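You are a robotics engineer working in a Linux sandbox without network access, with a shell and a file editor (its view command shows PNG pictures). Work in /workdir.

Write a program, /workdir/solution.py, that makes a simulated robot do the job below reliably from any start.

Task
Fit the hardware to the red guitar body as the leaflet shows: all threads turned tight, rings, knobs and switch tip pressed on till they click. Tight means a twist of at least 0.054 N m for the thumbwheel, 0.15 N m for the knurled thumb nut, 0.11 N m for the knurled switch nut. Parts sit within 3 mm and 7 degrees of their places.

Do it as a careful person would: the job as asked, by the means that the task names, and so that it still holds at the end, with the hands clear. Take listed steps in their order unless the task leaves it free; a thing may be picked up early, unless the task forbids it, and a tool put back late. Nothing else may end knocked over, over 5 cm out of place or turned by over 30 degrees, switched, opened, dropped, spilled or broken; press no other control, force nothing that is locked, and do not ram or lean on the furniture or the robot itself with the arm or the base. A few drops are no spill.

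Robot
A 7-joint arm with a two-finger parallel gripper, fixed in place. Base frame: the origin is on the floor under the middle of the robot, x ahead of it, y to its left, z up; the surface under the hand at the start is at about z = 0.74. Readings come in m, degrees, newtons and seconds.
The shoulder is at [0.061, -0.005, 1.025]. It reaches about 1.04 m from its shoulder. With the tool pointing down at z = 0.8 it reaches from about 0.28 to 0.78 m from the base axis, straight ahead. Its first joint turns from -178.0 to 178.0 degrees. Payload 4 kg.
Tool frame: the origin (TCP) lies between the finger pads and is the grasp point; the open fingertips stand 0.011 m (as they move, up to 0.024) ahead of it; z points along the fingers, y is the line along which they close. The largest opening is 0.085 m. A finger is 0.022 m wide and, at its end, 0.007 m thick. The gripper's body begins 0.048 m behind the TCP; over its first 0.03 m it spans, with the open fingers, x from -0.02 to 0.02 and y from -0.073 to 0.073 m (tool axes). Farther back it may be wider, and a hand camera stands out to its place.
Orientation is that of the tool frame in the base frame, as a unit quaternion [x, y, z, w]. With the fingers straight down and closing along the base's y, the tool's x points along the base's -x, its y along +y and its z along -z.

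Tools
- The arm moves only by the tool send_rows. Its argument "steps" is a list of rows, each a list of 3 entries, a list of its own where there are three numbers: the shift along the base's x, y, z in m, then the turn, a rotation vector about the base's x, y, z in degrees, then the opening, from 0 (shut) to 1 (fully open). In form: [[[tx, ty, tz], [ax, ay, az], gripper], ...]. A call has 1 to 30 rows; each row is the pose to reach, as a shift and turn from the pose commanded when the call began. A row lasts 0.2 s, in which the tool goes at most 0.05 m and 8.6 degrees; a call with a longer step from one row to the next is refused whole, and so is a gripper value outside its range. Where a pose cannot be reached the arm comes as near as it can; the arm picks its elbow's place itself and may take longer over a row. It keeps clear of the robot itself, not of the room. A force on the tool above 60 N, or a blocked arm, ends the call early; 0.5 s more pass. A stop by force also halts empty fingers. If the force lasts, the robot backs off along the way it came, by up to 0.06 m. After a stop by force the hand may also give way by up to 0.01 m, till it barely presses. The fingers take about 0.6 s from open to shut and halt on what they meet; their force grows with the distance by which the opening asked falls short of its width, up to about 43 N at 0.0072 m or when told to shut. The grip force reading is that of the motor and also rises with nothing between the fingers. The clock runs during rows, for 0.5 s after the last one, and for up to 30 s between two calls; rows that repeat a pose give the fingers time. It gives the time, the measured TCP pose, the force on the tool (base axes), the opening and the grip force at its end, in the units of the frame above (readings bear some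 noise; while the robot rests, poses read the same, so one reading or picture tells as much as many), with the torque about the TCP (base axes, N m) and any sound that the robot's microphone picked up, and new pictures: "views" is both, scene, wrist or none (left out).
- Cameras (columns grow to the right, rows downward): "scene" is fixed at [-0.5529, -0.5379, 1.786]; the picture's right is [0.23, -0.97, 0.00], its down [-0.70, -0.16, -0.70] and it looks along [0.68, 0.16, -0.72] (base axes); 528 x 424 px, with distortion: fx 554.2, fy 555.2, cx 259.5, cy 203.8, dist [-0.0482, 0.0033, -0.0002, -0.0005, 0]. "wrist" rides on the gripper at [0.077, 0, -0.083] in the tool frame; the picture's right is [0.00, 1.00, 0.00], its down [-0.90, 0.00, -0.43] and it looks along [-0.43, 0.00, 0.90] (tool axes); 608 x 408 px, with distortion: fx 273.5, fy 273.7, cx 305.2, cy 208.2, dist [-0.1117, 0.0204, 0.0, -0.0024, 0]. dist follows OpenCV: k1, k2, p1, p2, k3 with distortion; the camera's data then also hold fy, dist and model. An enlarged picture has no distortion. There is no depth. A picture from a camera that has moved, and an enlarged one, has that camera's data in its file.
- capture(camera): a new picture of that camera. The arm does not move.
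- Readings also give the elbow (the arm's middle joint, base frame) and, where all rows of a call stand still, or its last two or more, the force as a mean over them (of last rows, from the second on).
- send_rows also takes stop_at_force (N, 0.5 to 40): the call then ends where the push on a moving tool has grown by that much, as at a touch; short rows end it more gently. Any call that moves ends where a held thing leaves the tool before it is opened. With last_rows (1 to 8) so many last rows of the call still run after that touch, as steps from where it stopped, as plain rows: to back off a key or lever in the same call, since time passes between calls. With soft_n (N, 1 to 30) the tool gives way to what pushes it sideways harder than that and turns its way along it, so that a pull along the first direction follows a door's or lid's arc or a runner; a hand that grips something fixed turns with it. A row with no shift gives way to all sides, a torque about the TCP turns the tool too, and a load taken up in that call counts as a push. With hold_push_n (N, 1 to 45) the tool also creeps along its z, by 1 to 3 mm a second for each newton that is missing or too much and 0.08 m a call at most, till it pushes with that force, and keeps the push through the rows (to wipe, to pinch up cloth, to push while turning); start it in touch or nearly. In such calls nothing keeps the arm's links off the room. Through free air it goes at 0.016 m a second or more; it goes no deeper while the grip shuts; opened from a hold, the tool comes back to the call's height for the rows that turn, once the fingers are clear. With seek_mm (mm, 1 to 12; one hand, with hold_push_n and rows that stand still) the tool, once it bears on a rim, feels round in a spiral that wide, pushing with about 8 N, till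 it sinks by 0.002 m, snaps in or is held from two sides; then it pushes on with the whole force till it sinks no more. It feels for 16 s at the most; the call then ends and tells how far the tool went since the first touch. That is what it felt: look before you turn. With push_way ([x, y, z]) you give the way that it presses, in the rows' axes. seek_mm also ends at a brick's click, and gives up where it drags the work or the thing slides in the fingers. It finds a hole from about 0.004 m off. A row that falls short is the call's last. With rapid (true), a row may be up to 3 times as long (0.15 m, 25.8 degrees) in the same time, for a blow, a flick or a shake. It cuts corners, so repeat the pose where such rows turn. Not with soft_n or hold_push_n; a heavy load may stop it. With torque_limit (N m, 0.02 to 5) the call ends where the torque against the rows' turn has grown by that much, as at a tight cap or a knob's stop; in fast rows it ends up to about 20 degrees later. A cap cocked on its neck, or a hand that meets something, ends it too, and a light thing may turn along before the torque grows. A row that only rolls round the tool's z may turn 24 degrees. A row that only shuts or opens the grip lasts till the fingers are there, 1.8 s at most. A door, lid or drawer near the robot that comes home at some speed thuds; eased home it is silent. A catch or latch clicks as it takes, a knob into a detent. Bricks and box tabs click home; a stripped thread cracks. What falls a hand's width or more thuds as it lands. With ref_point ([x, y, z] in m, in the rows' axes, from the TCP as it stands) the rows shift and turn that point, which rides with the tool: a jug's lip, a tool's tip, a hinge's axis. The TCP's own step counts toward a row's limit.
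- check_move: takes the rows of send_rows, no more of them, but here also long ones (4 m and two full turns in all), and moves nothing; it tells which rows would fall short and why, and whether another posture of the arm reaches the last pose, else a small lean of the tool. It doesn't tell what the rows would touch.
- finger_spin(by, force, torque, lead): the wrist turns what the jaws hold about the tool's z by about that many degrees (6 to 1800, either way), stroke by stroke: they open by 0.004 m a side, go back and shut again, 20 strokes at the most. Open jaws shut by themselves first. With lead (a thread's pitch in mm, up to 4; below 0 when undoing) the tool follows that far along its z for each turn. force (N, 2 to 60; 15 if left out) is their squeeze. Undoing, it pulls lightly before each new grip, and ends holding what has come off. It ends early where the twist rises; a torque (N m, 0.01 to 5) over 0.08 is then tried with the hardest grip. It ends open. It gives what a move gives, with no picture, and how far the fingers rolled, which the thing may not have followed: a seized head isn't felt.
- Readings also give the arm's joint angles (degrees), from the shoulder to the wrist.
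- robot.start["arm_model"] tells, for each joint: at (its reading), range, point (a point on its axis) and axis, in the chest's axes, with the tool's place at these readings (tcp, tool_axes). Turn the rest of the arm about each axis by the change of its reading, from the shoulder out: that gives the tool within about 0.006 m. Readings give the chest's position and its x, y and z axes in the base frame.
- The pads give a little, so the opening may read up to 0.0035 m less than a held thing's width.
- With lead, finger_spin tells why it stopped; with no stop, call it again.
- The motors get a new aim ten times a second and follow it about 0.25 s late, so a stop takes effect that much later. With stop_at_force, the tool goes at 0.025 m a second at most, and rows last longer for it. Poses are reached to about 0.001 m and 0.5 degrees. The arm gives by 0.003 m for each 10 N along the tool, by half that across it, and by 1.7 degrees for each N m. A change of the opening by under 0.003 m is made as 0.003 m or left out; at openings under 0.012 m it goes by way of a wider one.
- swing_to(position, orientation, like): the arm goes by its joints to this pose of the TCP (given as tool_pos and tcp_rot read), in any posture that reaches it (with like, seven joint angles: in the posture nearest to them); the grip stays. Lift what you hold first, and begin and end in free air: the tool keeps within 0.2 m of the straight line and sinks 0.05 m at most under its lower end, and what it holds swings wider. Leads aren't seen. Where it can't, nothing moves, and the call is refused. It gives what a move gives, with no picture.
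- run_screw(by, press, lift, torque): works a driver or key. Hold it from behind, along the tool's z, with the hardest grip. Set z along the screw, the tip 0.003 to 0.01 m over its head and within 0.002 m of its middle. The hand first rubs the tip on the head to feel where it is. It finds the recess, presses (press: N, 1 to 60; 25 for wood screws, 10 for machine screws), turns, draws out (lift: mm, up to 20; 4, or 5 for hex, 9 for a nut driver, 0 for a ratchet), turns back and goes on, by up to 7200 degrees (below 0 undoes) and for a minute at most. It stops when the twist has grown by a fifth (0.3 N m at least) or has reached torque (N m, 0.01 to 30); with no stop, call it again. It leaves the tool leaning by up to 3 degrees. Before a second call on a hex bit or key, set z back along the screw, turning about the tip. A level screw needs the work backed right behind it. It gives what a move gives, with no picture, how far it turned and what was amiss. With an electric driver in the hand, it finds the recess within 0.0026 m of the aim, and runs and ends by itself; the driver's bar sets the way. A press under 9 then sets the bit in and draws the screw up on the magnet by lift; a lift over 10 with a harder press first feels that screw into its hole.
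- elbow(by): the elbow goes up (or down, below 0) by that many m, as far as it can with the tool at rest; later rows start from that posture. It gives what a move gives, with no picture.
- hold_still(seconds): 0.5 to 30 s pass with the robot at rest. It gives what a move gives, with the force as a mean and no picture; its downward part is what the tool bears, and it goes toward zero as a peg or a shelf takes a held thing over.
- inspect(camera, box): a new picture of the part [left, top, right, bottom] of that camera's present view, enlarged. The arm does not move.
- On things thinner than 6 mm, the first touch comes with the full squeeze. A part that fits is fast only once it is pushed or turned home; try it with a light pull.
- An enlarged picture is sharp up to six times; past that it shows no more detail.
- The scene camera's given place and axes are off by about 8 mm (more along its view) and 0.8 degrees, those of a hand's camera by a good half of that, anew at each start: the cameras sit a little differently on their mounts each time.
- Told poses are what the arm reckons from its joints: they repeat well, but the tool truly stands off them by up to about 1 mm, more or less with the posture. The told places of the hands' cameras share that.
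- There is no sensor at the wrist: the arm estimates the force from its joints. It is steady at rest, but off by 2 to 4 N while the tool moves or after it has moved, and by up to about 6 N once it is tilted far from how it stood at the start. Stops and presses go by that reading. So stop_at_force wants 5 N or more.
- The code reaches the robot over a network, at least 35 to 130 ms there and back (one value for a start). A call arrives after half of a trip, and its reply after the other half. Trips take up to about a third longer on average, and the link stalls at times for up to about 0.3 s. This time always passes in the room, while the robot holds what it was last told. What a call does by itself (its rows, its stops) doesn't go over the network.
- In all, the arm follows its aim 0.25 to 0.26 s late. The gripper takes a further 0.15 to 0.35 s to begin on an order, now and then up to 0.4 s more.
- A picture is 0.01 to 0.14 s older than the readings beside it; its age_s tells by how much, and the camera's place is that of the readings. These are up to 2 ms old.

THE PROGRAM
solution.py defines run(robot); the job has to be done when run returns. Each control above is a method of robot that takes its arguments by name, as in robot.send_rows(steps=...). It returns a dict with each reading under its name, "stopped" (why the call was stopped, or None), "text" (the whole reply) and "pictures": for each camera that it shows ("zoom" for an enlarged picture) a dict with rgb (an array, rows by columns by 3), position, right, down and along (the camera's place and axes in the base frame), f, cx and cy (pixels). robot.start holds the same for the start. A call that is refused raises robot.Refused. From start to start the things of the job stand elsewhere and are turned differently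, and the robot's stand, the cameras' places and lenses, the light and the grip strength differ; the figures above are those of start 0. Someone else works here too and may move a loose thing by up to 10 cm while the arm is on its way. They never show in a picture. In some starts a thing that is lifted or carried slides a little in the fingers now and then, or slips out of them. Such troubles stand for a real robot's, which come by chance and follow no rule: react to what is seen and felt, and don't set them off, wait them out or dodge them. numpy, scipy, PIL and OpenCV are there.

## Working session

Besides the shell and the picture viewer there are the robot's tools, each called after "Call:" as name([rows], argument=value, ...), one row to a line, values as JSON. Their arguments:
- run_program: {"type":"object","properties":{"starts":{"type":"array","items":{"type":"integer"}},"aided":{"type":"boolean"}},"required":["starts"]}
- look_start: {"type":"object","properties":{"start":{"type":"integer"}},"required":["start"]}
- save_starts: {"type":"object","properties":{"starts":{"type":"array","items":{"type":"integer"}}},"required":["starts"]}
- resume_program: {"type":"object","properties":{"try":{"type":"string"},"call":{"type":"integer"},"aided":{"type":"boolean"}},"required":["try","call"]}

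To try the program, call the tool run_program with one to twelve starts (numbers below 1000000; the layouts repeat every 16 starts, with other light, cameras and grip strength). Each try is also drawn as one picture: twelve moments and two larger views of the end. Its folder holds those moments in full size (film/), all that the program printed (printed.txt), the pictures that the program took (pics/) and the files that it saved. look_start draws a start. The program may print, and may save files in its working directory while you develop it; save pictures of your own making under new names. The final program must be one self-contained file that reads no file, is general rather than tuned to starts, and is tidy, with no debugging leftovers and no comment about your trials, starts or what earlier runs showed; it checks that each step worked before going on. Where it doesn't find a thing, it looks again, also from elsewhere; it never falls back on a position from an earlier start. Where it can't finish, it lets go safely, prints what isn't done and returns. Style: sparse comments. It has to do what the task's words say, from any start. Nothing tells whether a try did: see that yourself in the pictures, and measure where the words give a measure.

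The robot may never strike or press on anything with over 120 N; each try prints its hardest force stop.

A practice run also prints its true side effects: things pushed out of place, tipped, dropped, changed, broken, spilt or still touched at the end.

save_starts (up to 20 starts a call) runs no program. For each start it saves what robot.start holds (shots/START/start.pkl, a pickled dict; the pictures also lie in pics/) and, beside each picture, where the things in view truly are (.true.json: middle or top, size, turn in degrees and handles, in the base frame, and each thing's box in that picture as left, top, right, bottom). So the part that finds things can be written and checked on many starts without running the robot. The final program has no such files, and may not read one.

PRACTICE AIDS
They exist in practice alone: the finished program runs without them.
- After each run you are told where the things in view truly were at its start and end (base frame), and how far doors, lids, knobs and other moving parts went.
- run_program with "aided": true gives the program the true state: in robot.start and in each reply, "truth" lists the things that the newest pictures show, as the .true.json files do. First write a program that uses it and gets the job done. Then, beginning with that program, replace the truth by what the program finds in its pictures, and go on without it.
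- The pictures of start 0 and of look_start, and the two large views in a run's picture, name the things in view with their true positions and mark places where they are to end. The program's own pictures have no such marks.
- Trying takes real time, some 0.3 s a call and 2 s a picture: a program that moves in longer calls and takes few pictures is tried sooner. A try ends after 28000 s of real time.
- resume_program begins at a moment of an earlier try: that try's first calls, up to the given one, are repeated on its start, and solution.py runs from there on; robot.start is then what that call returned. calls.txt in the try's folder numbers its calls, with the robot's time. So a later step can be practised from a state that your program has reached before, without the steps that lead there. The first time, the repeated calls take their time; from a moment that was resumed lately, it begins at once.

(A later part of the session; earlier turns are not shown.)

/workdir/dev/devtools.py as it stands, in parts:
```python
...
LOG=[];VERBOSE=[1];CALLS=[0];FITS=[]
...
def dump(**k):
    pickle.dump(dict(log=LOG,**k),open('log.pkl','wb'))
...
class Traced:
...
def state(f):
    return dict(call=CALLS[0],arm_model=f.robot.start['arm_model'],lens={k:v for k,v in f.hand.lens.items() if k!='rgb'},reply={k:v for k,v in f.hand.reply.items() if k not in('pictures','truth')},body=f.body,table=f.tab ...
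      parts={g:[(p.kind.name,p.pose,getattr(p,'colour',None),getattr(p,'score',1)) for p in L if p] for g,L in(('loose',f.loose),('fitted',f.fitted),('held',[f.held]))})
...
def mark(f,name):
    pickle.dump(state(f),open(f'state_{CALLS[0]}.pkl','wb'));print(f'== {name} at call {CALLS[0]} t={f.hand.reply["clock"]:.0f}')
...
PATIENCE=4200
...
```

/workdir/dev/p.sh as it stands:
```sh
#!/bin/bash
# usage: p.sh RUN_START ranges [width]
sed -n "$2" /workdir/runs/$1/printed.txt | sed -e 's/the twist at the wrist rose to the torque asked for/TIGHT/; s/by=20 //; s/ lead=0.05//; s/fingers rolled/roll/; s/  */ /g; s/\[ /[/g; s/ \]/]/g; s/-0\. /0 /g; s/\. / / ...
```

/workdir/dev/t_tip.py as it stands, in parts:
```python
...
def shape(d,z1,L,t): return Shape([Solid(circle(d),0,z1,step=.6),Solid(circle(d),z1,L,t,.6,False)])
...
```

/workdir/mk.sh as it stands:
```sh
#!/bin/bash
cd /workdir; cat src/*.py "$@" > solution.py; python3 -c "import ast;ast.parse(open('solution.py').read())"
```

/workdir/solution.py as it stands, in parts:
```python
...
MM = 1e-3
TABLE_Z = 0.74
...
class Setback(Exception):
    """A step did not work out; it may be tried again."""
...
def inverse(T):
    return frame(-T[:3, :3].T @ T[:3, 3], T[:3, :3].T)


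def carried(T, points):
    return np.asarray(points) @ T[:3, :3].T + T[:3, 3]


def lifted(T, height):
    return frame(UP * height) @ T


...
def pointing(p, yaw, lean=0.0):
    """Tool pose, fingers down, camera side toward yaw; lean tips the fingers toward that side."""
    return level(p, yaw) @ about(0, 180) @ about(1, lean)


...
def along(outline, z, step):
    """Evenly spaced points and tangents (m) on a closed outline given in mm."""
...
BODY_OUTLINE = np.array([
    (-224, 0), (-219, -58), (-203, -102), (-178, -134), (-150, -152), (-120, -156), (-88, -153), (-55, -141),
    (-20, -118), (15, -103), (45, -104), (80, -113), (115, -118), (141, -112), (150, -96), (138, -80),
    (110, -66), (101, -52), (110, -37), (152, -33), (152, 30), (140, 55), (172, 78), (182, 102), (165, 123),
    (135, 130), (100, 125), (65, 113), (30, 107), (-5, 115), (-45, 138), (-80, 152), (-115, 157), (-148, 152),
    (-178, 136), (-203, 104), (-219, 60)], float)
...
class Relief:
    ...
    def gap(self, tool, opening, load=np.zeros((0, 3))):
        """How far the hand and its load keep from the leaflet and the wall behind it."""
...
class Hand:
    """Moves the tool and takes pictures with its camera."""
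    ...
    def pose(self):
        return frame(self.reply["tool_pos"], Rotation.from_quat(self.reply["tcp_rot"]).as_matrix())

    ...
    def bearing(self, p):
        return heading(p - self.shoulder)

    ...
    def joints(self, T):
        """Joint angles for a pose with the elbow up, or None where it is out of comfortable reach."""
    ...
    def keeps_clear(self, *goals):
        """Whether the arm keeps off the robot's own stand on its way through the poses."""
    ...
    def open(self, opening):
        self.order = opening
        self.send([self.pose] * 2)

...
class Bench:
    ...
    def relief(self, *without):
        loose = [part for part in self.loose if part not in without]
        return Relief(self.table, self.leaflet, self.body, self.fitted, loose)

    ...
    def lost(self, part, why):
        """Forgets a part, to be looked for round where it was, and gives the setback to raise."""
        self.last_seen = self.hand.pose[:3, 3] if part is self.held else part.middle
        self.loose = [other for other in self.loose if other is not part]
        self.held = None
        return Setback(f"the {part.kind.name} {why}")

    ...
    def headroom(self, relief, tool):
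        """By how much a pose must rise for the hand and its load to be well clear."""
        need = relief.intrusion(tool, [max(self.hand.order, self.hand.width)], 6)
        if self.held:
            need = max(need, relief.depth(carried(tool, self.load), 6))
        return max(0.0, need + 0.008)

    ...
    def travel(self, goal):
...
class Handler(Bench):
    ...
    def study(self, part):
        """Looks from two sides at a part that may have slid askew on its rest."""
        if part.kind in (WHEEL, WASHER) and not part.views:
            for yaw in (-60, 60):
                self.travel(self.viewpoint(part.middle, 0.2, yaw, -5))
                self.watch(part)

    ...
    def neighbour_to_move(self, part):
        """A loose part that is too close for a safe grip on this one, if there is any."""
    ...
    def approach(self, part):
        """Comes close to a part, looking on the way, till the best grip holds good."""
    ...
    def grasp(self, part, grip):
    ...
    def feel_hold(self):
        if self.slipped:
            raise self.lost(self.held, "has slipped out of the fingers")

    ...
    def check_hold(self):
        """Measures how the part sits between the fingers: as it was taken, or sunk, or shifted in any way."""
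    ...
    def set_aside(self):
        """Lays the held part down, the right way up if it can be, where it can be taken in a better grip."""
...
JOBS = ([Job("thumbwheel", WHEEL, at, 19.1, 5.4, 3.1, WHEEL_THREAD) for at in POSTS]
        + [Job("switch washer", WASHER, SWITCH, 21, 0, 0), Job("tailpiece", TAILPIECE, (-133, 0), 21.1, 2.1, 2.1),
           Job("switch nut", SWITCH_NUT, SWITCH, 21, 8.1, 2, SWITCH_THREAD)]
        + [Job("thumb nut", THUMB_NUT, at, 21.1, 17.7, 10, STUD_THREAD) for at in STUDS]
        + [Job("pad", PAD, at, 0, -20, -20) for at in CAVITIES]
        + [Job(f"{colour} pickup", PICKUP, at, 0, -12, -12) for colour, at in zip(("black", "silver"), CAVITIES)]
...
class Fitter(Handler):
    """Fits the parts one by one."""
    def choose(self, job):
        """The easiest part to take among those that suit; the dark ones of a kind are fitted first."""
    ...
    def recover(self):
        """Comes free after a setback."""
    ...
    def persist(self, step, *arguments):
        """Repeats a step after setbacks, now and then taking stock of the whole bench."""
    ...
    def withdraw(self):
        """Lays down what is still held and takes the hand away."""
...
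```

```bash
cd /workdir; cat > dev/e13.py <<'E'
TRUTH=[[]]
_zoom=Hand.zoom
def _z(s,centre,half):
    size=np.array(s.lens["rgb"].shape[1::-1]);half=np.clip(half,size/12,size/2);centre=np.clip(centre,half,size-half)
    r=s.robot.inspect(camera="wrist",box=[int(c) for c in np.r_[centre-half,centre+half].round()])
    t=r.get('truth') or [];TRUTH[0]=t.get('things',t) if isinstance(t,dict) else t
    return r["pictures"]["zoom"]
Hand.zoom=_z
_keep=keep
def keep(tag,view,**k): _keep(tag,view,truth=[(t['name'],t['centre'],t['yaw'],t['tilt']) for t in TRUTH[0] if 'centre' in t and 'tilt' in t],**k)
def truth_near(f,kind,p):
    c=[t for t in TRUTH[0] if t['name'].endswith(kind.name) and 'centre' in t]
    if not c: return 'no truth'
    t=min(c,key=lambda t:np.linalg.norm(t['centre']-p))
    return f"true {carried(inverse(f.table),t['centre'])*1e3} tilt {t.get('tilt')} off {np.linalg.norm(t['centre']-p)*1e3:.0f}"
_hunt=Fitter.hunt
def _h(s,kind,x,y,yaw,half=.065):
    LOG.append(dict(tag='hunt',call=CALLS[0],kind=kind.name,at=(x,y,yaw,half),state={k:v for k,v in state(s).items() if k in('body','table','leaflet','parts')}));n=len(s.loose)
    _hunt(s,kind,x,y,yaw,half)
    if len(s.loose)>n: p=s.loose[-1];print(f'  FOUND score {p.score:.2f} tilt {np.degrees(np.arccos(np.clip(p.pose[2,2],-1,1))):.0f}',truth_near(s,kind,p.middle))
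Fitter.hunt=_h
def run(robot):
    global PATIENCE
    R=Traced(robot);f=Fitter(R);R.bench=f;hand=f.hand
    rnd=np.random.default_rng(int(abs(robot.start['tool_pos'][0]*1e6)+abs(robot.start['tool_pos'][1]*1e4)+globals().get('SEED',0)))
    now=lambda:hand.reply['clock']
    def acquire(job):
        for _ in range(10):
            if not f.held:
                part=f.choose(job);f.study(part);target=f.neighbour_to_move(part) or part
                target.hinders=target is not part
                f.grasp(target,f.approach(target));part.views=[]
            if f.grip.final and not f.held.hinders:
                f.travel(lifted(hand.pose,.02));f.check_hold();print('  HELD',truth_near(f,job.kind,carried(hand.pose,f.held.middle)));return
            f.failed_grips.append(f.grip.tool);f.set_aside()
        raise Setback('cannot be taken upright')
    def drop(job):
        for _ in range(200):
            mode=rnd.integers(3)
            if mode==0: at=np.array(job.at)+rnd.normal(size=2)*18
            elif mode==1: o=along(BODY_OUTLINE,0,5)[0];at=o[rnd.integers(len(o)),:2]*1e3+rnd.normal(size=2)*8
            else: at=rnd.uniform((-330,-120),(300,100))
            if not(-130<at[1]<110): continue
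            p=carried(f.body,np.r_[at,0]*MM);T=pointing(p,hand.bearing(p)+rnd.uniform(-100,100),rnd.uniform(-10,25));relief=f.relief()
            T[2,3]=TABLE_Z;T=lifted(T,f.headroom(relief,T)+rnd.uniform(0,.03))
            if hand.joints(T) and relief.gap(T,.085,f.load)>.02 and hand.keeps_clear(T): break
        f.travel(T);f.feel_hold();hand.open(min(hand.width+.004,.085));print('DROP',job.kind.name,at,f'from {(T[2,3]-TABLE_Z)*1e3:.0f}')
        f.lost(f.held,'dropped')
    try:
        f.persist(f.find_body);f.persist(f.survey);print('MISSING',[k.name for k in f.missing]);mark(f,'surveyed')
        names=globals().get('NAMES') or ['tailpiece']*3+['bridge']*3+['black pickup']*2+['pad','ring','pickguard','switch washer','thumbwheel','thumb nut','switch nut','switch tip','black knob','gold knob']
        bad=set()
        for name in rnd.permutation(names*2):
            job=next(j for j in JOBS if j.name==name)
            if now()>globals().get('CAP',2400) or job.kind in bad: continue
            print('=====',job.name,job.at);PATIENCE=now()+500;t0=None
            try:
                f.persist(acquire,job);f.persist(lambda:(f.held or acquire(job),drop(job)));t0=now();PATIENCE=t0+700;f.failed_grips=[]
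                f.recover();f.persist(acquire,job);print(f'RESULT ok {name} {now()-t0:.0f}s')
                f.held.hinders=True;PATIENCE=now()+500;f.persist(lambda:f.held and f.set_aside());f.failed_grips=[];mark(f,'done')
            except (Defeat,Setback) as e:
                print(f'RESULT FAIL {name} {now()-(t0 or now()):.0f}s',e);bad.add(job.kind);PATIENCE=now()+500;f.withdraw()
    except Exception: _tb.print_exc(file=_sys.stdout)
    dump();print(' '*3000);print('END')
E
cat > dev/drops.sh <<'E'
#!/bin/bash
for d in /workdir/runs/$1*; do echo "--- $(basename $d): $(awk '/^DROP/{n=NR;s=0} /^Setback/{s++} /^RESULT/{t=$0;sub(/RESULT /,"",t);sub(/^ok /,"",t); printf "%s%s; ", t, (s||$2=="FAIL")?" ("s" sb @"n")":""} /Error/{printf "%s @%d; ",$0,NR}' $d/printed.txt)"; done
E
chmod +x dev/drops.sh; ./mk.sh dev/devtools.py dev/e13.py; python3 -c "import ast;ast.parse(open('solution.py').read())"; grep -n "truth" runs/00*/printed.txt | head -3 | cut -c1-300; grep -n "truth" dev/e4.py | cut -c1-250
```

```text
27:    dump(body=body,mount=hand.mount,truth=robot.start.get('truth'))
```

Call:
run_program(starts=[0,1,2,3,4,5,7,8,9,10], aided=true)

```text
start 0: the program ran to its end; ended at 2844 s after 1675 calls; force stops 0; side effects: none; picture: runs/029_start0/film.png
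truly, at the start (base frame, m): pickup pad middle [0.151, -0.432, 0.744], turned -133.0 degrees; silver pickup middle [0.024, -0.487, 0.751], turned 65.0 degrees; pickup pad middle [0.521, -0.099, 0.744], turned -130.0 degrees; black pickup middle [0.56, 0.051, 0.751], turned -163.0 degrees; guitar bridge middle [0.711, -0.276, 0.747], turned -122.0 degrees; tailpiece middle [0.798, -0.285, 0.747], turned 29.0 degrees; switch washer middle [0.162, -0.609, 0.746], turned -128.0 degrees; pickguard middle [0.286, -0.637, 0.749], turned -135.0 degrees; pickup ring middle [0.194, -0.532, 0.743], turned 26.0 degrees; pickup ring middle [0.595, -0.164, 0.743], turned -128.0 degrees; thumbwheel middle [0.614, -0.08, 0.747], turned -138.0 degrees; knurled thumb nut middle [0.707, -0.124, 0.745], turned -99.0 degrees; thumbwheel middle [0.655, -0.041, 0.744], turned -141.0 degrees; knurled thumb nut middle [0.526, -0.008, 0.745], turned -150.0 degrees; gold knob middle [0.104, -0.554, 0.747], turned -91.0 degrees; gold knob middle [0.71, -0.208, 0.747], turned -126.0 degrees
truly, at the end (base frame, m): pickup pad middle [0.196, -0.339, 0.763], turned 132.0 degrees; silver pickup middle [0.024, -0.487, 0.751], turned 65.0 degrees; pickup pad middle [0.187, -0.484, 0.744], turned -165.0 degrees; black pickup middle [0.621, -0.26, 0.755], turned 104.0 degrees; guitar bridge middle [0.617, -0.147, 0.747], turned -105.0 degrees; tailpiece middle [0.623, -0.183, 0.747], turned 74.0 degrees; switch washer middle [0.358, -0.569, 0.75], turned -1.0 degrees; pickguard middle [0.286, -0.637, 0.749], turned -135.0 degrees; pickup ring middle [0.304, -0.592, 0.751], turned -105.0 degrees; pickup ring middle [0.547, -0.292, 0.789], turned 148.0 degrees; thumbwheel middle [0.614, -0.08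, 0.747], turned -138.0 degrees; knurled thumb nut middle [0.707, -0.124, 0.745], turned -99.0 degrees; thumbwheel middle [0.655, -0.041, 0.744], turned -141.0 degrees; knurled thumb nut middle [0.526, -0.008, 0.745], turned -150.0 degrees; gold knob middle [0.104, -0.554, 0.747], turned -91.0 degrees; gold knob middle [0.71, -0.208, 0.747], turned -126.0 degrees
                                                                                                                                                                                                                                                                                                                                                                                                                                                                                                                                                                                                                                                                                                                                                                                                                                                                                                                                                                                                                                                                                                                                                                                                                                                                                                                                                                                                                                                                                                                                                                                                                                                                                                                                                                                                                                                                                                                                                                                                                                                                                                                  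                                                                                                                                                                                                                                                                                                                                                                                                                                                                             
END

start 1: the program ran to its end; ended at 2410 s after 1285 calls; force stops 0; side effects: none; picture: runs/029_start1/film.png
truly, at the start (base frame, m): pickup pad middle [0.525, -0.259, 0.744], turned -121.0 degrees; silver pickup middle [0.48, -0.343, 0.751], turned -74.0 degrees; pickup pad middle [0.432, 0.246, 0.744], turned -103.0 degrees; black pickup middle [0.439, 0.342, 0.751], turned -87.0 degrees; guitar bridge middle [0.781, 0.284, 0.747], turned -38.0 degrees; tailpiece middle [0.702, 0.321, 0.747], turned -179.0 degrees; switch washer middle [0.589, -0.342, 0.749], turned -90.0 degrees; pickguard middle [0.703, -0.298, 0.749], turned -90.0 degrees; pickup ring middle [0.646, -0.407, 0.745], turned 76.0 degrees; pickup ring middle [0.62, 0.258, 0.743], turned -116.0 degrees; thumbwheel middle [0.529, 0.33, 0.751], turned -90.0 degrees; knurled thumb nut middle [0.635, 0.355, 0.745], turned -35.0 degrees; thumbwheel middle [0.529, 0.38, 0.751], turned -90.0 degrees; knurled thumb nut middle [0.383, 0.191, 0.745], turned 98.0 degrees; gold knob middle [0.405, -0.421, 0.747], turned -155.0 degrees; gold knob middle [0.803, 0.371, 0.747], turned 88.0 degrees
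truly, at the end (base frame, m): pickup pad middle [0.635, -0.212, 0.748], turned -115.0 degrees; silver pickup middle [0.48, -0.343, 0.751], turned -74.0 degrees; pickup pad middle [0.525, -0.261, 0.744], turned -120.0 degrees; black pickup middle [0.429, 0.366, 0.751], turned -45.0 degrees; guitar bridge middle [0.781, 0.284, 0.747], turned -38.0 degrees; tailpiece middle [0.494, 0.254, 0.747], turned 120.0 degrees; switch washer middle [0.685, 0.393, 0.741], turned 146.0 degrees; pickguard middle [0.703, -0.298, 0.749], turned -90.0 degrees; pickup ring middle [0.646, -0.407, 0.745], turned 76.0 degrees; pickup ring middle [0.612, 0.259, 0.743], turned -115.0 degrees; thumbwheel middle [0.529, 0.33, 0.751], turned -90.0 degrees; knurled thumb nut middle [0.635, 0.355, 0.745], turned -35.0 degrees; thumbwheel middle [0.529, 0.38, 0.751], turned -90.0 degrees; knurled thumb nut middle [0.383, 0.191, 0.745], turned 98.0 degrees; gold knob middle [0.405, -0.421, 0.747], turned -155.0 degrees; gold knob middle [0.803, 0.371, 0.747], turned 88.0 degrees
                                                                                                                                                                                                                                                                                                                                                                                                                                                                                                                                                                                                                                                                                                                                                                                                                                                                                                                                                                                                                                                                                                                                                                                                                                                                                                                                                                                   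                                                                                                                                                                                                                                                                                                                                                                                                                                                                                                                                                                                                                                                                                                                                                                                                                                                                                                                                                                                                                                                                                                                                                                                                            
END

start 2: the program ran to its end; ended at 2545 s after 1301 calls; force stops 0; side effects: none; picture: runs/029_start2/film.png
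truly, at the start (base frame, m): pickup pad middle [0.077, -0.535, 0.744], turned 135.0 degrees; silver pickup middle [0.355, -0.71, 0.751], turned -147.0 degrees; pickup pad middle [0.489, -0.066, 0.744], turned -130.0 degrees; black pickup middle [0.539, -0.014, 0.751], turned 35.0 degrees; guitar bridge middle [0.698, -0.162, 0.747], turned -121.0 degrees; tailpiece middle [0.817, -0.29, 0.747], turned 110.0 degrees; switch washer middle [0.175, -0.588, 0.749], turned -135.0 degrees; pickguard middle [0.286, -0.637, 0.749], turned -135.0 degrees; pickup ring middle [0.233, -0.557, 0.743], turned -49.0 degrees; pickup ring middle [0.588, -0.151, 0.743], turned 35.0 degrees; thumbwheel middle [0.614, -0.078, 0.748], turned -130.0 degrees; knurled thumb nut middle [0.638, 0.032, 0.745], turned -76.0 degrees; thumbwheel middle [0.643, -0.035, 0.751], turned -135.0 degrees; knurled thumb nut middle [0.583, 0.023, 0.745], turned -24.0 degrees; gold knob middle [0.217, -0.719, 0.747], turned 60.0 degrees; gold knob middle [0.747, -0.249, 0.747], turned -177.0 degrees
truly, at the end (base frame, m): pickup pad middle [0.077, -0.535, 0.744], turned 135.0 degrees; silver pickup middle [0.355, -0.71, 0.751], turned -147.0 degrees; pickup pad middle [0.489, -0.041, 0.744], turned -141.0 degrees; black pickup middle [0.539, -0.014, 0.751], turned 35.0 degrees; guitar bridge middle [0.573, -0.243, 0.793], turned -134.0 degrees; tailpiece middle [0.763, -0.136, 0.747], turned 75.0 degrees; switch washer middle [0.175, -0.588, 0.749], turned -135.0 degrees; pickguard middle [0.832, -0.205, 0.741], turned 30.0 degrees; pickup ring middle [0.233, -0.557, 0.743], turned -49.0 degrees; pickup ring middle [0.595, -0.157, 0.743], turned 34.0 degrees; thumbwheel middle [0.614, -0.078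, 0.748], turned -130.0 degrees; knurled thumb nut middle [0.727, -0.218, 0.745], turned 37.0 degrees; thumbwheel middle [0.209, -0.508, 0.742], turned 159.0 degrees; knurled thumb nut middle [0.583, 0.023, 0.745], turned -24.0 degrees; gold knob middle [0.217, -0.719, 0.747], turned 60.0 degrees; gold knob middle [0.726, -0.331, 0.747], turned 175.0 degrees
                                                                                                                                                                                                                                                                                                                                                                                                                                                                                                                                                                                                                                                                                                                                                                                                                                                                                                                                                                                                                                                                                                                                                                                                                                                                                                                                                                                                                                                                                                                                                                                                                                                                                                                                                                                                                                                                                                                                                                                                                                                                                                                       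                                                                                                                                                                                                                                                                                                                                                                                                                                                                        
END

start 3: the program ran to its end; ended at 2944 s after 1635 calls; force stops 0; side effects: none; picture: runs/029_start3/film.png
truly, at the start (base frame, m): pickup pad middle [0.038, -0.496, 0.744], turned -142.0 degrees; silver pickup middle [0.002, -0.571, 0.751], turned -138.0 degrees; pickup pad middle [0.432, -0.126, 0.744], turned -120.0 degrees; black pickup middle [0.502, -0.199, 0.751], turned -116.0 degrees; guitar bridge middle [0.531, -0.009, 0.747], turned 55.0 degrees; tailpiece middle [0.695, -0.263, 0.747], turned -163.0 degrees; switch washer middle [0.104, -0.658, 0.749], turned -135.0 degrees; pickguard middle [0.208, -0.692, 0.749], turned -130.0 degrees; pickup ring middle [0.145, -0.577, 0.743], turned -141.0 degrees; pickup ring middle [0.699, -0.393, 0.743], turned 37.0 degrees; thumbwheel middle [0.537, -0.141, 0.751], turned -135.0 degrees; knurled thumb nut middle [0.628, -0.213, 0.745], turned -71.0 degrees; thumbwheel middle [0.572, -0.105, 0.751], turned -135.0 degrees; knurled thumb nut middle [0.507, -0.093, 0.745], turned -141.0 degrees; gold knob middle [0.262, -0.805, 0.747], turned -119.0 degrees; gold knob middle [0.645, -0.153, 0.747], turned -148.0 degrees
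truly, at the end (base frame, m): pickup pad middle [0.038, -0.496, 0.744], turned -142.0 degrees; pickup pad middle [0.432, -0.126, 0.744], turned -120.0 degrees; black pickup middle [0.594, -0.305, 0.751], turned 60.0 degrees; guitar bridge middle [0.159, -0.567, 0.746], turned -142.0 degrees; tailpiece middle [0.695, -0.263, 0.747], turned -163.0 degrees; switch washer middle [0.761, -0.273, 0.741], turned 11.0 degrees; pickguard middle [0.214, -0.415, 0.794], turned -9.0 degrees; pickup ring middle [0.134, -0.585, 0.743], turned -142.0 degrees; pickup ring middle [0.699, -0.393, 0.743], turned 37.0 degrees; knurled thumb nut middle [0.628, -0.213, 0.745], turned -71.0 degrees; thumbwheel middle [0.572, -0.105, 0.751], turned -135.0 degrees; knurled thumb nut middle [0.507, -0.093, 0.745], turned -141.0 degrees; gold knob middle [0.645, -0.153, 0.747], turned -148.0 degrees; black knob middle [0.057, -0.407, 0.747], turned -145.0 degrees; black knob middle [0.713, -0.177, 0.747], turned -108.0 degrees; knurled switch nut middle [0.656, -0.288, 0.743], turned 157.0 degrees
                                                                                                                                                                                                                                                                                                                                                                                                                                                                                                                                                                                                                                                                                                                                                                                                                                                                                                                                                                                                                                                                                                                                                                                                                                                                                                                                                           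                                                                                                                                                                                                                                                                                                                                                                                                                                                                                                                                                                                                                                                                                                                                                                                                                                                                                                                                                                                                                                                                                                                                                                                                                                    
END

start 4: the program ran to its end; ended at 2490 s after 1490 calls; force stops 0; side effects: none; picture: runs/029_start4/film.png
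truly, at the start (base frame, m): pickup pad middle [0.422, -0.417, 0.744], turned 178.0 degrees; silver pickup middle [0.748, -0.551, 0.751], turned -81.0 degrees; pickup pad middle [0.348, 0.105, 0.744], turned 29.0 degrees; black pickup middle [0.409, 0.244, 0.751], turned 111.0 degrees; guitar bridge middle [0.787, 0.209, 0.747], turned 66.0 degrees; tailpiece middle [0.636, 0.203, 0.747], turned 66.0 degrees; switch washer middle [0.556, -0.511, 0.746], turned -94.0 degrees; pickguard middle [0.653, -0.446, 0.749], turned -88.0 degrees; pickup ring middle [0.507, -0.535, 0.745], turned 60.0 degrees; pickup ring middle [0.445, 0.127, 0.743], turned 145.0 degrees; thumbwheel middle [0.493, 0.184, 0.744], turned -95.0 degrees; knurled thumb nut middle [0.559, 0.108, 0.745], turned 10.0 degrees; thumbwheel middle [0.509, 0.227, 0.744], turned -81.0 degrees; knurled thumb nut middle [0.66, 0.275, 0.745], turned -115.0 degrees; gold knob middle [0.382, -0.501, 0.747], turned 127.0 degrees; gold knob middle [0.626, 0.117, 0.747], turned 166.0 degrees
truly, at the end (base frame, m): pickup pad middle [0.443, 0.104, 0.744], turned -75.0 degrees; silver pickup middle [0.748, -0.551, 0.751], turned -81.0 degrees; pickup pad middle [0.348, 0.105, 0.744], turned 29.0 degrees; black pickup middle [0.411, 0.217, 0.751], turned -60.0 degrees; guitar bridge middle [0.668, 0.243, 0.747], turned -60.0 degrees; tailpiece middle [0.635, 0.16, 0.747], turned 105.0 degrees; switch washer middle [0.474, -0.468, 0.741], turned -161.0 degrees; pickguard middle [0.378, -0.412, 0.741], turned -45.0 degrees; pickup ring middle [0.474, -0.552, 0.743], turned 0.0 degrees; pickup ring middle [0.538, -0.411, 0.746], turned 45.0 degrees; thumbwheel middle [0.493, 0.184, 0.744], turned -95.0 degrees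; knurled thumb nut middle [0.559, 0.108, 0.745], turned 10.0 degrees; thumbwheel middle [0.603, 0.244, 0.742], turned -177.0 degrees; knurled thumb nut middle [0.571, 0.215, 0.745], turned 179.0 degrees; gold knob middle [0.382, -0.501, 0.747], turned 127.0 degrees; gold knob middle [0.626, 0.117, 0.747], turned 166.0 degrees
                                                                                                                                                                                                                                                                                                                                                                                                                                                                                                                                                                                                                                                                                                                                                                                                                                                                                                                                                                                                                                                                                                                                                                                                                                                                                                                                                                                                                                                                                                                                                                                                                                                                                                                                                                                                                                                                                                                                                                                                                                                                                                                                                       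                                                                                                                                                                                                                                                                                                                                                                                                                                        
END

start 5: the program ran to its end; ended at 2507 s after 1328 calls; force stops 0; side effects: none; picture: runs/029_start5/film.png
truly, at the start (base frame, m): pickup pad middle [0.022, -0.655, 0.744], turned 1.0 degrees; silver pickup middle [0.076, -0.575, 0.751], turned -174.0 degrees; pickup pad middle [0.703, -0.121, 0.744], turned -108.0 degrees; black pickup middle [0.534, -0.016, 0.751], turned 0.0 degrees; guitar bridge middle [0.6, -0.273, 0.747], turned -141.0 degrees; tailpiece middle [0.709, -0.224, 0.747], turned -51.0 degrees; switch washer middle [0.139, -0.623, 0.749], turned -135.0 degrees; pickguard middle [0.251, -0.673, 0.749], turned -135.0 degrees; pickup ring middle [0.182, -0.573, 0.743], turned -135.0 degrees; pickup ring middle [0.529, -0.185, 0.743], turned -136.0 degrees; thumbwheel middle [0.58, -0.121, 0.744], turned -132.0 degrees; knurled thumb nut middle [0.489, -0.083, 0.745], turned 79.0 degrees; thumbwheel middle [0.634, -0.096, 0.745], turned -145.0 degrees; knurled thumb nut middle [0.652, -0.165, 0.745], turned 141.0 degrees; gold knob middle [0.312, -0.762, 0.747], turned 154.0 degrees; gold knob middle [0.755, -0.318, 0.747], turned 102.0 degrees
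truly, at the end (base frame, m): pickup pad middle [0.022, -0.655, 0.744], turned 1.0 degrees; silver pickup middle [0.076, -0.575, 0.751], turned -174.0 degrees; pickup pad middle [0.703, -0.121, 0.744], turned -108.0 degrees; black pickup middle [0.547, 0.011, 0.751], turned -90.0 degrees; guitar bridge middle [0.628, -0.252, 0.747], turned 32.0 degrees; tailpiece middle [0.751, -0.192, 0.747], turned -105.0 degrees; switch washer middle [0.409, -0.534, 0.745], turned -139.0 degrees; pickguard middle [0.251, -0.673, 0.749], turned -135.0 degrees; pickup ring middle [0.197, -0.565, 0.743], turned -165.0 degrees; pickup ring middle [0.533, -0.184, 0.743], turned -139.0 degrees; thumbwheel middle [0.58, -0.121, 0.744], turned -132.0 degrees; knurled thumb nut middle [0.489, -0.083, 0.745], turned 79.0 degrees; thumbwheel middle [0.634, -0.096, 0.745], turned -145.0 degrees; knurled thumb nut middle [0.652, -0.165, 0.745], turned 141.0 degrees; gold knob middle [0.312, -0.762, 0.747], turned 154.0 degrees; gold knob middle [0.755, -0.318, 0.747], turned 102.0 degrees
                                                                                                                                                                                                                                                                                                                                                                                                                                                                                                                                                                                                                                                                                                                                                                                                                                                                                                                                                                                                                                                                                                                                                                                                                                                                                                                                                                    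                                                                                                                                                                                                                                                                                                                                                                                                                                                                                                                                                                                                                                                                                                                                                                                                                                                                                                                                                                                                                                                                                                                                                                                                                           
END

start 7: the program ran to its end; ended at 2778 s after 1549 calls; force stops 0; side effects: none; picture: runs/029_start7/film.png
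truly, at the start (base frame, m): pickup pad middle [0.058, -0.561, 0.744], turned -130.0 degrees; silver pickup middle [0.05, -0.663, 0.751], turned -144.0 degrees; pickup pad middle [0.544, -0.095, 0.744], turned -110.0 degrees; black pickup middle [0.477, -0.157, 0.751], turned 66.0 degrees; guitar bridge middle [0.657, -0.344, 0.747], turned -102.0 degrees; tailpiece middle [0.714, -0.463, 0.747], turned -68.0 degrees; switch washer middle [0.104, -0.729, 0.749], turned -135.0 degrees; pickguard middle [0.216, -0.779, 0.749], turned -135.0 degrees; pickup ring middle [0.181, -0.688, 0.743], turned -137.0 degrees; pickup ring middle [0.513, -0.277, 0.743], turned -135.0 degrees; thumbwheel middle [0.549, -0.221, 0.744], turned -133.0 degrees; knurled thumb nut middle [0.399, -0.193, 0.745], turned -64.0 degrees; thumbwheel middle [0.572, -0.176, 0.751], turned -135.0 degrees; knurled thumb nut middle [0.481, -0.297, 0.745], turned -146.0 degrees; gold knob middle [0.341, -0.847, 0.747], turned -13.0 degrees; gold knob middle [0.765, -0.304, 0.747], turned 9.0 degrees
truly, at the end (base frame, m): 
                                                                                                                                                                                                                                                                                                                                                                                                                                                                                                                                                                                                                                                                                                                                                                                                                                                                                                                                                                                                                                                                                                                                                                                                                                                                                                                          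                                                                                                                                                                                                                                                                                                                                                                                                                                                                                                                                                                                                                                                                                                                                                                                                                                                                                                                                                                                                                                                                                                                                                                                                                                                                     
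END

start 8: the program ran to its end; ended at 2487 s after 1451 calls; force stops 0; side effects: none; picture: runs/029_start8/film.png
truly, at the start (base frame, m): pickup pad middle [0.006, -0.52, 0.744], turned -135.0 degrees; silver pickup middle [-0.034, -0.6, 0.751], turned -16.0 degrees; pickup pad middle [0.38, -0.166, 0.744], turned -159.0 degrees; black pickup middle [0.439, -0.076, 0.751], turned -94.0 degrees; guitar bridge middle [0.681, -0.402, 0.747], turned -51.0 degrees; tailpiece middle [0.643, -0.289, 0.747], turned 146.0 degrees; switch washer middle [0.069, -0.694, 0.749], turned -135.0 degrees; pickguard middle [0.18, -0.743, 0.749], turned -135.0 degrees; pickup ring middle [0.079, -0.602, 0.743], turned 145.0 degrees; pickup ring middle [0.488, -0.273, 0.743], turned 41.0 degrees; thumbwheel middle [0.501, -0.176, 0.751], turned -135.0 degrees; knurled thumb nut middle [0.577, -0.342, 0.745], turned -90.0 degrees; thumbwheel middle [0.56, -0.168, 0.745], turned -125.0 degrees; knurled thumb nut middle [0.235, -0.233, 0.745], turned 77.0 degrees; gold knob middle [0.157, -0.668, 0.747], turned 139.0 degrees; gold knob middle [0.617, -0.184, 0.747], turned 174.0 degrees
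truly, at the end (base frame, m): pickup pad middle [0.006, -0.521, 0.744], turned -135.0 degrees; silver pickup middle [-0.034, -0.6, 0.751], turned -16.0 degrees; pickup pad middle [0.38, -0.166, 0.744], turned -159.0 degrees; black pickup middle [0.436, -0.1, 0.751], turned -105.0 degrees; guitar bridge middle [-0.017, -0.69, 0.747], turned -15.0 degrees; tailpiece middle [0.62, -0.323, 0.747], turned -120.0 degrees; switch washer middle [0.659, -0.282, 0.741], turned 170.0 degrees; pickguard middle [0.18, -0.743, 0.749], turned -135.0 degrees; pickup ring middle [0.079, -0.602, 0.743], turned 145.0 degrees; pickup ring middle [0.489, -0.271, 0.743], turned 43.0 degrees; thumbwheel middle [0.501, -0.176, 0.751], turned -135.0 degrees; knurled thumb nut middle [0.577, -0.342, 0.745], turned -90.0 degrees; thumbwheel middle [0.56, -0.168, 0.745], turned -125.0 degrees; knurled thumb nut middle [0.235, -0.233, 0.745], turned 77.0 degrees; gold knob middle [0.157, -0.668, 0.747], turned 139.0 degrees; gold knob middle [0.617, -0.184, 0.747], turned 174.0 degrees
                                                                                                                                                                                                                                                                                                                                                                                                                                                                                                                                                                                                                                                                                                                                                                                                                                                                                                                                                                                                                                                                                                                                                                                                                                                                                                                                                                         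                                                                                                                                                                                                                                                                                                                                                                                                                                                                                                                                                                                                                                                                                                                                                                                                                                                                                                                                                                                                                                                                                                                                                                                                                      
END

start 9: the program ran to its end; ended at 2581 s after 1455 calls; force stops 0; side effects: none; picture: runs/029_start9/film.png
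truly, at the start (base frame, m): pickup pad middle [0.08, -0.46, 0.744], turned -138.0 degrees; silver pickup middle [0.005, -0.504, 0.751], turned 101.0 degrees; pickup pad middle [0.448, -0.064, 0.744], turned -134.0 degrees; black pickup middle [0.529, -0.042, 0.751], turned -55.0 degrees; guitar bridge middle [0.723, -0.249, 0.747], turned -46.0 degrees; tailpiece middle [0.759, -0.349, 0.747], turned -122.0 degrees; switch washer middle [0.139, -0.623, 0.749], turned -135.0 degrees; pickguard middle [0.259, -0.675, 0.749], turned -141.0 degrees; pickup ring middle [0.169, -0.567, 0.743], turned 41.0 degrees; pickup ring middle [0.558, -0.17, 0.743], turned 72.0 degrees; thumbwheel middle [0.586, -0.117, 0.744], turned -127.0 degrees; knurled thumb nut middle [0.58, 0.015, 0.745], turned -99.0 degrees; thumbwheel middle [0.607, -0.07, 0.751], turned -135.0 degrees; knurled thumb nut middle [0.438, -0.116, 0.745], turned -48.0 degrees; gold knob middle [0.025, -0.591, 0.747], turned 152.0 degrees; gold knob middle [0.629, -0.241, 0.747], turned 114.0 degrees
truly, at the end (base frame, m): pickup pad middle [0.08, -0.46, 0.744], turned -138.0 degrees; silver pickup middle [0.005, -0.504, 0.751], turned 101.0 degrees; pickup pad middle [0.468, -0.068, 0.744], turned -105.0 degrees; black pickup middle [0.751, -0.193, 0.751], turned -105.0 degrees; guitar bridge middle [0.069, -0.558, 0.747], turned 180.0 degrees; tailpiece middle [0.694, -0.295, 0.747], turned 60.0 degrees; switch washer middle [0.139, -0.623, 0.749], turned -135.0 degrees; pickguard middle [0.259, -0.675, 0.749], turned -141.0 degrees; pickup ring middle [0.219, -0.588, 0.743], turned 15.0 degrees; pickup ring middle [0.257, -0.435, 0.791], turned 1.0 degrees; thumbwheel middle [0.586, -0.117,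 0.744], turned -127.0 degrees; knurled thumb nut middle [0.58, 0.015, 0.745], turned -99.0 degrees; thumbwheel middle [0.607, -0.07, 0.751], turned -135.0 degrees; knurled thumb nut middle [0.733, -0.256, 0.745], turned -78.0 degrees; gold knob middle [0.025, -0.591, 0.747], turned 152.0 degrees; gold knob middle [0.629, -0.241, 0.747], turned 114.0 degrees
                                                                                                                                                                                                                                                                                                                                                                                                                                                                                                                                                                                                                                                                                                                                                                                                                                                                                                                                                                                                                                                                                                                                                                                                                                                                                                                                                                                                                                                                                                                                                                                                                                                                                                                                                                                                                                                                                                                                                                                                                                                                                                                       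                                                                                                                                                                                                                                                                                                                                                                                                                                                                        
END

start 10: the program ran to its end; ended at 3000 s after 1710 calls; force stops 0; side effects: none; picture: runs/029_start10/film.png
truly, at the start (base frame, m): pickup pad middle [0.117, -0.692, 0.744], turned -42.0 degrees; silver pickup middle [0.035, -0.605, 0.751], turned 48.0 degrees; pickup pad middle [0.545, -0.177, 0.744], turned -152.0 degrees; black pickup middle [0.575, -0.09, 0.751], turned 70.0 degrees; guitar bridge middle [0.758, -0.147, 0.747], turned -122.0 degrees; tailpiece middle [0.802, -0.423, 0.747], turned -173.0 degrees; switch washer middle [0.21, -0.694, 0.749], turned -135.0 degrees; pickguard middle [0.322, -0.743, 0.749], turned -135.0 degrees; pickup ring middle [0.173, -0.619, 0.743], turned 59.0 degrees; pickup ring middle [0.61, -0.257, 0.743], turned -133.0 degrees; thumbwheel middle [0.643, -0.176, 0.751], turned -135.0 degrees; knurled thumb nut middle [0.763, -0.298, 0.745], turned 173.0 degrees; thumbwheel middle [0.695, -0.156, 0.744], turned -144.0 degrees; knurled thumb nut middle [0.489, -0.121, 0.745], turned -83.0 degrees; gold knob middle [0.209, -0.409, 0.747], turned -18.0 degrees; gold knob middle [0.716, -0.274, 0.747], turned -8.0 degrees
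truly, at the end (base frame, m): 
                                                                                                                                                                                                                                                                                                                                                                                                                                                                                                                                                                                                                                                                                                                                                                                                                                                                                                                                                                                                                                                                                                                                                                                                                                                                                                                                                                                                                                                                                                                                                                                                                                                                                                                                                                                                                                                                                                                                                                                                                                                                                                                                                                                                                                                                                                                                                                                                                                                            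                                                                                                                                   
END
```

```bash
cd /workdir; dev/drops.sh 029; ls -la runs/029_start*/log.pkl | awk '{print $5}' | tr '\n' ' '
```

```text
--- 029_start0: ring 71s; pad 67s; bridge 51s; tailpiece 45s; tailpiece 41s; gold knob 81s; FAIL switch washer 707s it takes too long (14 sb @180); pad 103s; tailpiece 66s; switch tip 57s; FAIL black pickup 704s it takes too long (12 sb @495); 
--- 029_start1: switch tip 83s; tailpiece 48s; pad 44s; black knob 125s (2 sb @94); black knob 37s; switch tip 114s; switch nut 41s; switch washer 346s (6 sb @220); black pickup 247s (2 sb @307); pad 39s; tailpiece 67s; tailpiece 364s (1 sb @455); 
--- 029_start10: bridge 48s; ring 46s; tailpiece 43s; tailpiece 42s; tailpiece 45s; switch nut 41s; switch tip 46s; black pickup 66s; switch washer 173s (2 sb @246); thumbwheel 40s; switch nut 362s (3 sb @325); black knob 42s; ring 42s; thumbwheel 74s; pad 58s; black pickup 168s (1 sb @529); thumb nut 40s; bridge 44s; tailpiece 101s; 
--- 029_start2: bridge 64s; tailpiece 359s (1 sb @46); pickguard 58s; bridge 47s; thumb nut 43s; pad 40s; switch tip 46s; tailpiece 47s; tailpiece 55s; bridge 203s; switch nut 41s; thumbwheel 39s; tailpiece 46s; tailpiece 71s; FAIL bridge 730s it takes too long (1 sb @435); 
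--- 029_start3: FAIL bridge 740s it takes too long (0 sb @11); switch tip 136s; thumbwheel 40s; switch nut 40s; black pickup 155s (1 sb @192); FAIL pickguard 740s it takes too long (14 sb @240); switch washer 700s (13 sb @409); 
--- 029_start4: tailpiece 47s; black pickup 164s (1 sb @33); FAIL switch tip 541s too many setbacks in a row (16 sb @86); thumb nut 42s; ring 66s; gold knob 42s; thumbwheel 40s; black knob 39s; pickguard 115s (1 sb @338); bridge 62s; switch washer 246s (5 sb @428); bridge 170s; ring 43s; tailpiece 48s; pickguard 148s (1 sb @592); 
--- 029_start5: tailpiece 70s; FAIL switch washer 716s it takes too long (13 sb @41); black pickup 226s (1 sb @195); FAIL bridge 711s it takes too long (3 sb @261); black knob 41s; ring 42s; switch nut 40s; gold knob 79s; tailpiece 41s; black pickup 89s (1 sb @491); 
--- 029_start7: thumb nut 38s; bridge 70s; FAIL bridge 712s it takes too long (1 sb @64); switch tip 49s; thumbwheel 39s; thumb nut 41s; tailpiece 346s (1 sb @316); FAIL switch washer 715s it takes too long (5 sb @381); 
--- 029_start8: black pickup 169s (1 sb @10); bridge 49s; black knob 145s; tailpiece 40s; tailpiece 41s; switch tip 91s; black pickup 165s (1 sb @214); switch washer 132s (2 sb @263); switch washer 131s (2 sb @380); gold knob 41s; tailpiece 70s; black pickup 66s; bridge 50s; switch nut 41s; black knob 42s; black pickup 161s (1 sb @587); 
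--- 029_start9: black pickup 154s (1 sb @10); pad 37s; gold knob 38s; black pickup 173s (1 sb @101); bridge 249s; thumb nut 39s; FAIL switch tip 656s too many setbacks in a row (16 sb @227); switch nut 39s; black pickup 126s; tailpiece 318s (3 sb @433); ring 42s; bridge 207s; 
22671351 18515365 19309327 14813072 22508492 18170517 17927957 22147351 17411869 21672294 
```

```bash
cd /workdir; cat > dev/q.sh <<'E'
#!/bin/bash
# like p.sh, without move lines
/workdir/dev/p.sh $1 $2 ${3:-140} | grep -v '^ #\|check_body\|^ check '
E
chmod +x dev/q.sh; dev/q.sh 029_start0 180,225p;echo; dev/q.sh 029_start8 263,290p; echo; dev/q.sh 029_start8 10,48p
```

```text
DROP switch washer [101.3 110] from 97
 suspect n=8 top=1.01 score=0.92 at [142.1 96.4 47.3] z.up=1.00
 [418] hunt [142 96.1 0] found [('switch washer', '[142.1 96.4 46.3] rot[-0.1 0.1 90.9]', 0.92)]
 FOUND score 0.92 tilt 0 true [141.7 96.4 47] tilt 0 off 1
 [418] scan [136.2 97.3 0] found [('switch washer', '[142.1 96.4 46.3] rot[-0.1 0.1 90.9]', 0.92)]
 [421] watch [141.8 96.5 46.3] rot[0 0.1 -4.1] sup 0.97
 [422] approach switch washer final=True risk=3.3 cost=4.2 tilt=0 width=36 open=47 held=[0 0 22.7]
 [427] grasp FAILED sup [0.26, 0.97]
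Setback: the switch washer was not gripped.
 suspect n=9 top=1.01 score=0.88 at [147.7 98.5 47.1] z.up=1.00
 [446] hunt [147.9 98.5 0] found [('switch washer', '[147.6 98.5 46.1] rot[-0.2 0.4 62.6]', 0.88)]
 FOUND score 0.88 tilt 0 true [148 98.5 47] tilt 0 off 0
 [446] scan [141.8 96.5 0] found [('switch washer', '[147.6 98.5 46.1] rot[-0.2 0.4 62.6]', 0.88)]
 [449] watch [147.7 98.7 46.2] rot[0 0.1 21.6] sup 0.96
 [450] approach switch washer final=True risk=3.3 cost=4.4 tilt=0 width=36 open=47 held=[0 0 22.7]
 [455] grasp FAILED sup [0.29, 0.96]
Setback: the switch washer was not gripped.
 suspect n=11 top=1.01 score=0.90 at [149.2 99.2 47.4] z.up=1.00
 [474] hunt [149.1 99.2 0] found [('switch washer', '[149.2 99.2 46.4] rot[0 0.1 -10.1]', 0.9)]
 FOUND score 0.90 tilt 0 true [149.4 99.9 47] tilt 0 off 1
 [474] scan [147.7 98.7 0] found [('switch washer', '[149.2 99.2 46.4] rot[0 0.1 -10.1]', 0.9)]
 [477] watch [149.2 99.3 46.3] rot[0 0.1 -40] sup 0.96
 [478] approach switch washer final=True risk=3.1 cost=4.3 tilt=0 width=36 open=47 held=[0 0 22.6]
 [483] grasp FAILED sup [0.28, 0.96]
Setback: the switch washer was not gripped.
 suspect n=11 top=1.01 score=0.94 at [149.5 99.6 47.2] z.up=1.00
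 [502] hunt [149.4 99.5 0] found [('switch washer', '[149.5 99.5 46.2] rot[-0.2 0.3 68.5]', 0.94)]
 FOUND score 0.94 tilt 0 true [149.4 99.9 47] tilt 0 off 0
 [502] scan [149.2 99.3 0] found [('switch washer', '[149.5 99.5 46.2] rot[-0.2 0.3 68.5]', 0.94)]
 [505] watch [149.4 99.6 46.3] rot[0 0.1 26.7] sup 1.00
 [508] watch [149.4 99.4 46.3] rot[0 0.1 45.7] sup 0.94
 [509] approach switch washer final=True risk=3.1 cost=4.5 tilt=0 width=36 open=47 held=[0 0 22.6]
 [514] grasp FAILED sup [0.33, 0.94]
Setback: the switch washer was not gripped.

DROP switch washer [126.2 86.3] from 112
 suspect n=12 top=0.98 score=0.87 at [127.5 64.5 47.1] z.up=1.00
 [631] hunt [127.7 64.4 0] found [('switch washer', '[127.5 64.4 46.1] rot[-0.3 0.5 63.6]', 0.87)]
 FOUND score 0.87 tilt 1 true [128 64.5 47] tilt 180 off 0
 [631] scan [148.6 77 0] found [('switch washer', '[127.5 64.4 46.1] rot[-0.3 0.5 63.6]', 0.87)]
 [634] watch [127.7 64.7 46.1] rot[-0.2 0.2 96.3] sup 0.88
 [635] approach switch washer final=True risk=3.6 cost=4.4 tilt=0 width=36 open=47 held=[0 0 22.9]
 [641] grasp FAILED sup [0.87, 0.88]
Setback: the switch washer was not gripped.
 suspect n=11 top=0.98 score=0.82 at [127.6 64.2 47.1] z.up=1.00
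 [660] hunt [127.5 63.9 0] found [('switch washer', '[127.6 64.2 46.1] rot[-0.3 0.5 57.3]', 0.82)]
 FOUND score 0.82 tilt 1 true [128 64.5 47] tilt 180 off 0
 [660] scan [127.7 64.7 0] found [('switch washer', '[127.6 64.2 46.1] rot[-0.3 0.5 57.3]', 0.82)]
 [663] watch [127.7 64.3 46.1] rot[-0.1 0.2 56.4] sup 0.89
 [664] approach switch washer final=True risk=3.6 cost=4.5 tilt=0 width=36 open=47 held=[0 0 22.9]
 [669] grasp FAILED sup [0.88, 0.89]
Setback: the switch washer was not gripped.
 suspect n=13 top=0.99 score=0.86 at [127.7 64.2 46.9] z.up=1.00
 [688] hunt [127.5 64.1 0] found [('switch washer', '[127.7 64.2 45.9] rot[-0.3 0.5 64.6]', 0.86)]
 FOUND score 0.86 tilt 1 true [128 64.5 47] tilt 180 off 0
 [688] scan [127.7 64.3 0] found [('switch washer', '[127.7 64.2 45.9] rot[-0.3 0.5 64.6]', 0.86)]

DROP pickup [-140.7 -112] from 104
 suspect n=19 top=0.85 score=0.70 at [-157.1 -141.4 57.8] z.up=-1.00
 [58] hunt [-157 -142.5 0] found [('pickup', '[-157.2 -141.7 68.5] rot[-90.8 154.2 2]', 0.7)]
 FOUND score 0.70 tilt 178 true [-156.8 -141.4 57] tilt 0 off 1
 [58] scan [-141.6 -112 0] found [('pickup', '[-157.2 -141.7 68.5] rot[-90.8 154.2 2]', 0.7)]
 [61] watch [-157.2 -141.5 68.3] rot[-91.4 155 0.7] sup 0.88
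 [62] approach pickup final=False risk=0.0 cost=15.8 tilt=30 width=70 open=81 held=[-0.5 0 -0.6]
 [67] grasp w=70.0 g=54
 [72] set_aside [-115.4 105.8 18.9] rot[11.8 89.4 -11.8]
 [77] watch FAILED sup [0.52, 0.5]
 [77] approach FAILED sup [0.52, 0.5]
Setback: the pickup is not where it was.
 [88] scan [-105 103 0] found []
 [92] scan [-105 103 70] found []
 [97] scan [-105 103 -70] found []
 suspect n=9 top=0.69 score=0.64 at [-105.3 104 64.9] z.up=0.00
 [107] hunt [-105 103 0] found [('pickup', '[-94.9 101.2 64.9] rot[-119.1 15.5 119.1]', 0.64)]
 FOUND score 0.64 tilt 90 true [-104.6 103.9 65] tilt 90 off 1
 [111] watch [-94.8 101.2 64.9] rot[-118.9 15.8 119.5] sup 0.80
 [112] approach pickup final=False risk=0.0 cost=10.2 tilt=46 width=70 open=81 held=[4.5 0 17.5]
 [117] grasp w=70.0 g=66
 [122] set_aside [-183 5 0] rot[0 0 -120]
 [125] watch [-186.4 5.6 46.2] rot[0.1 -0.1 -120.2] sup 0.82
 [126] approach pickup final=True risk=0.0 cost=0.5 tilt=0 width=38 open=49 held=[0 0 35.6]
 [130] grasp w=38.0 g=54
 [132] check_hold shift [-0.1 -0.1 0] rot [0 0 -0.1] sup [0.88, 0.89, 0.89] w=38.0
 HELD true [-186.8 5.1 93] tilt 0 off 1
RESULT ok black pickup 169s
```

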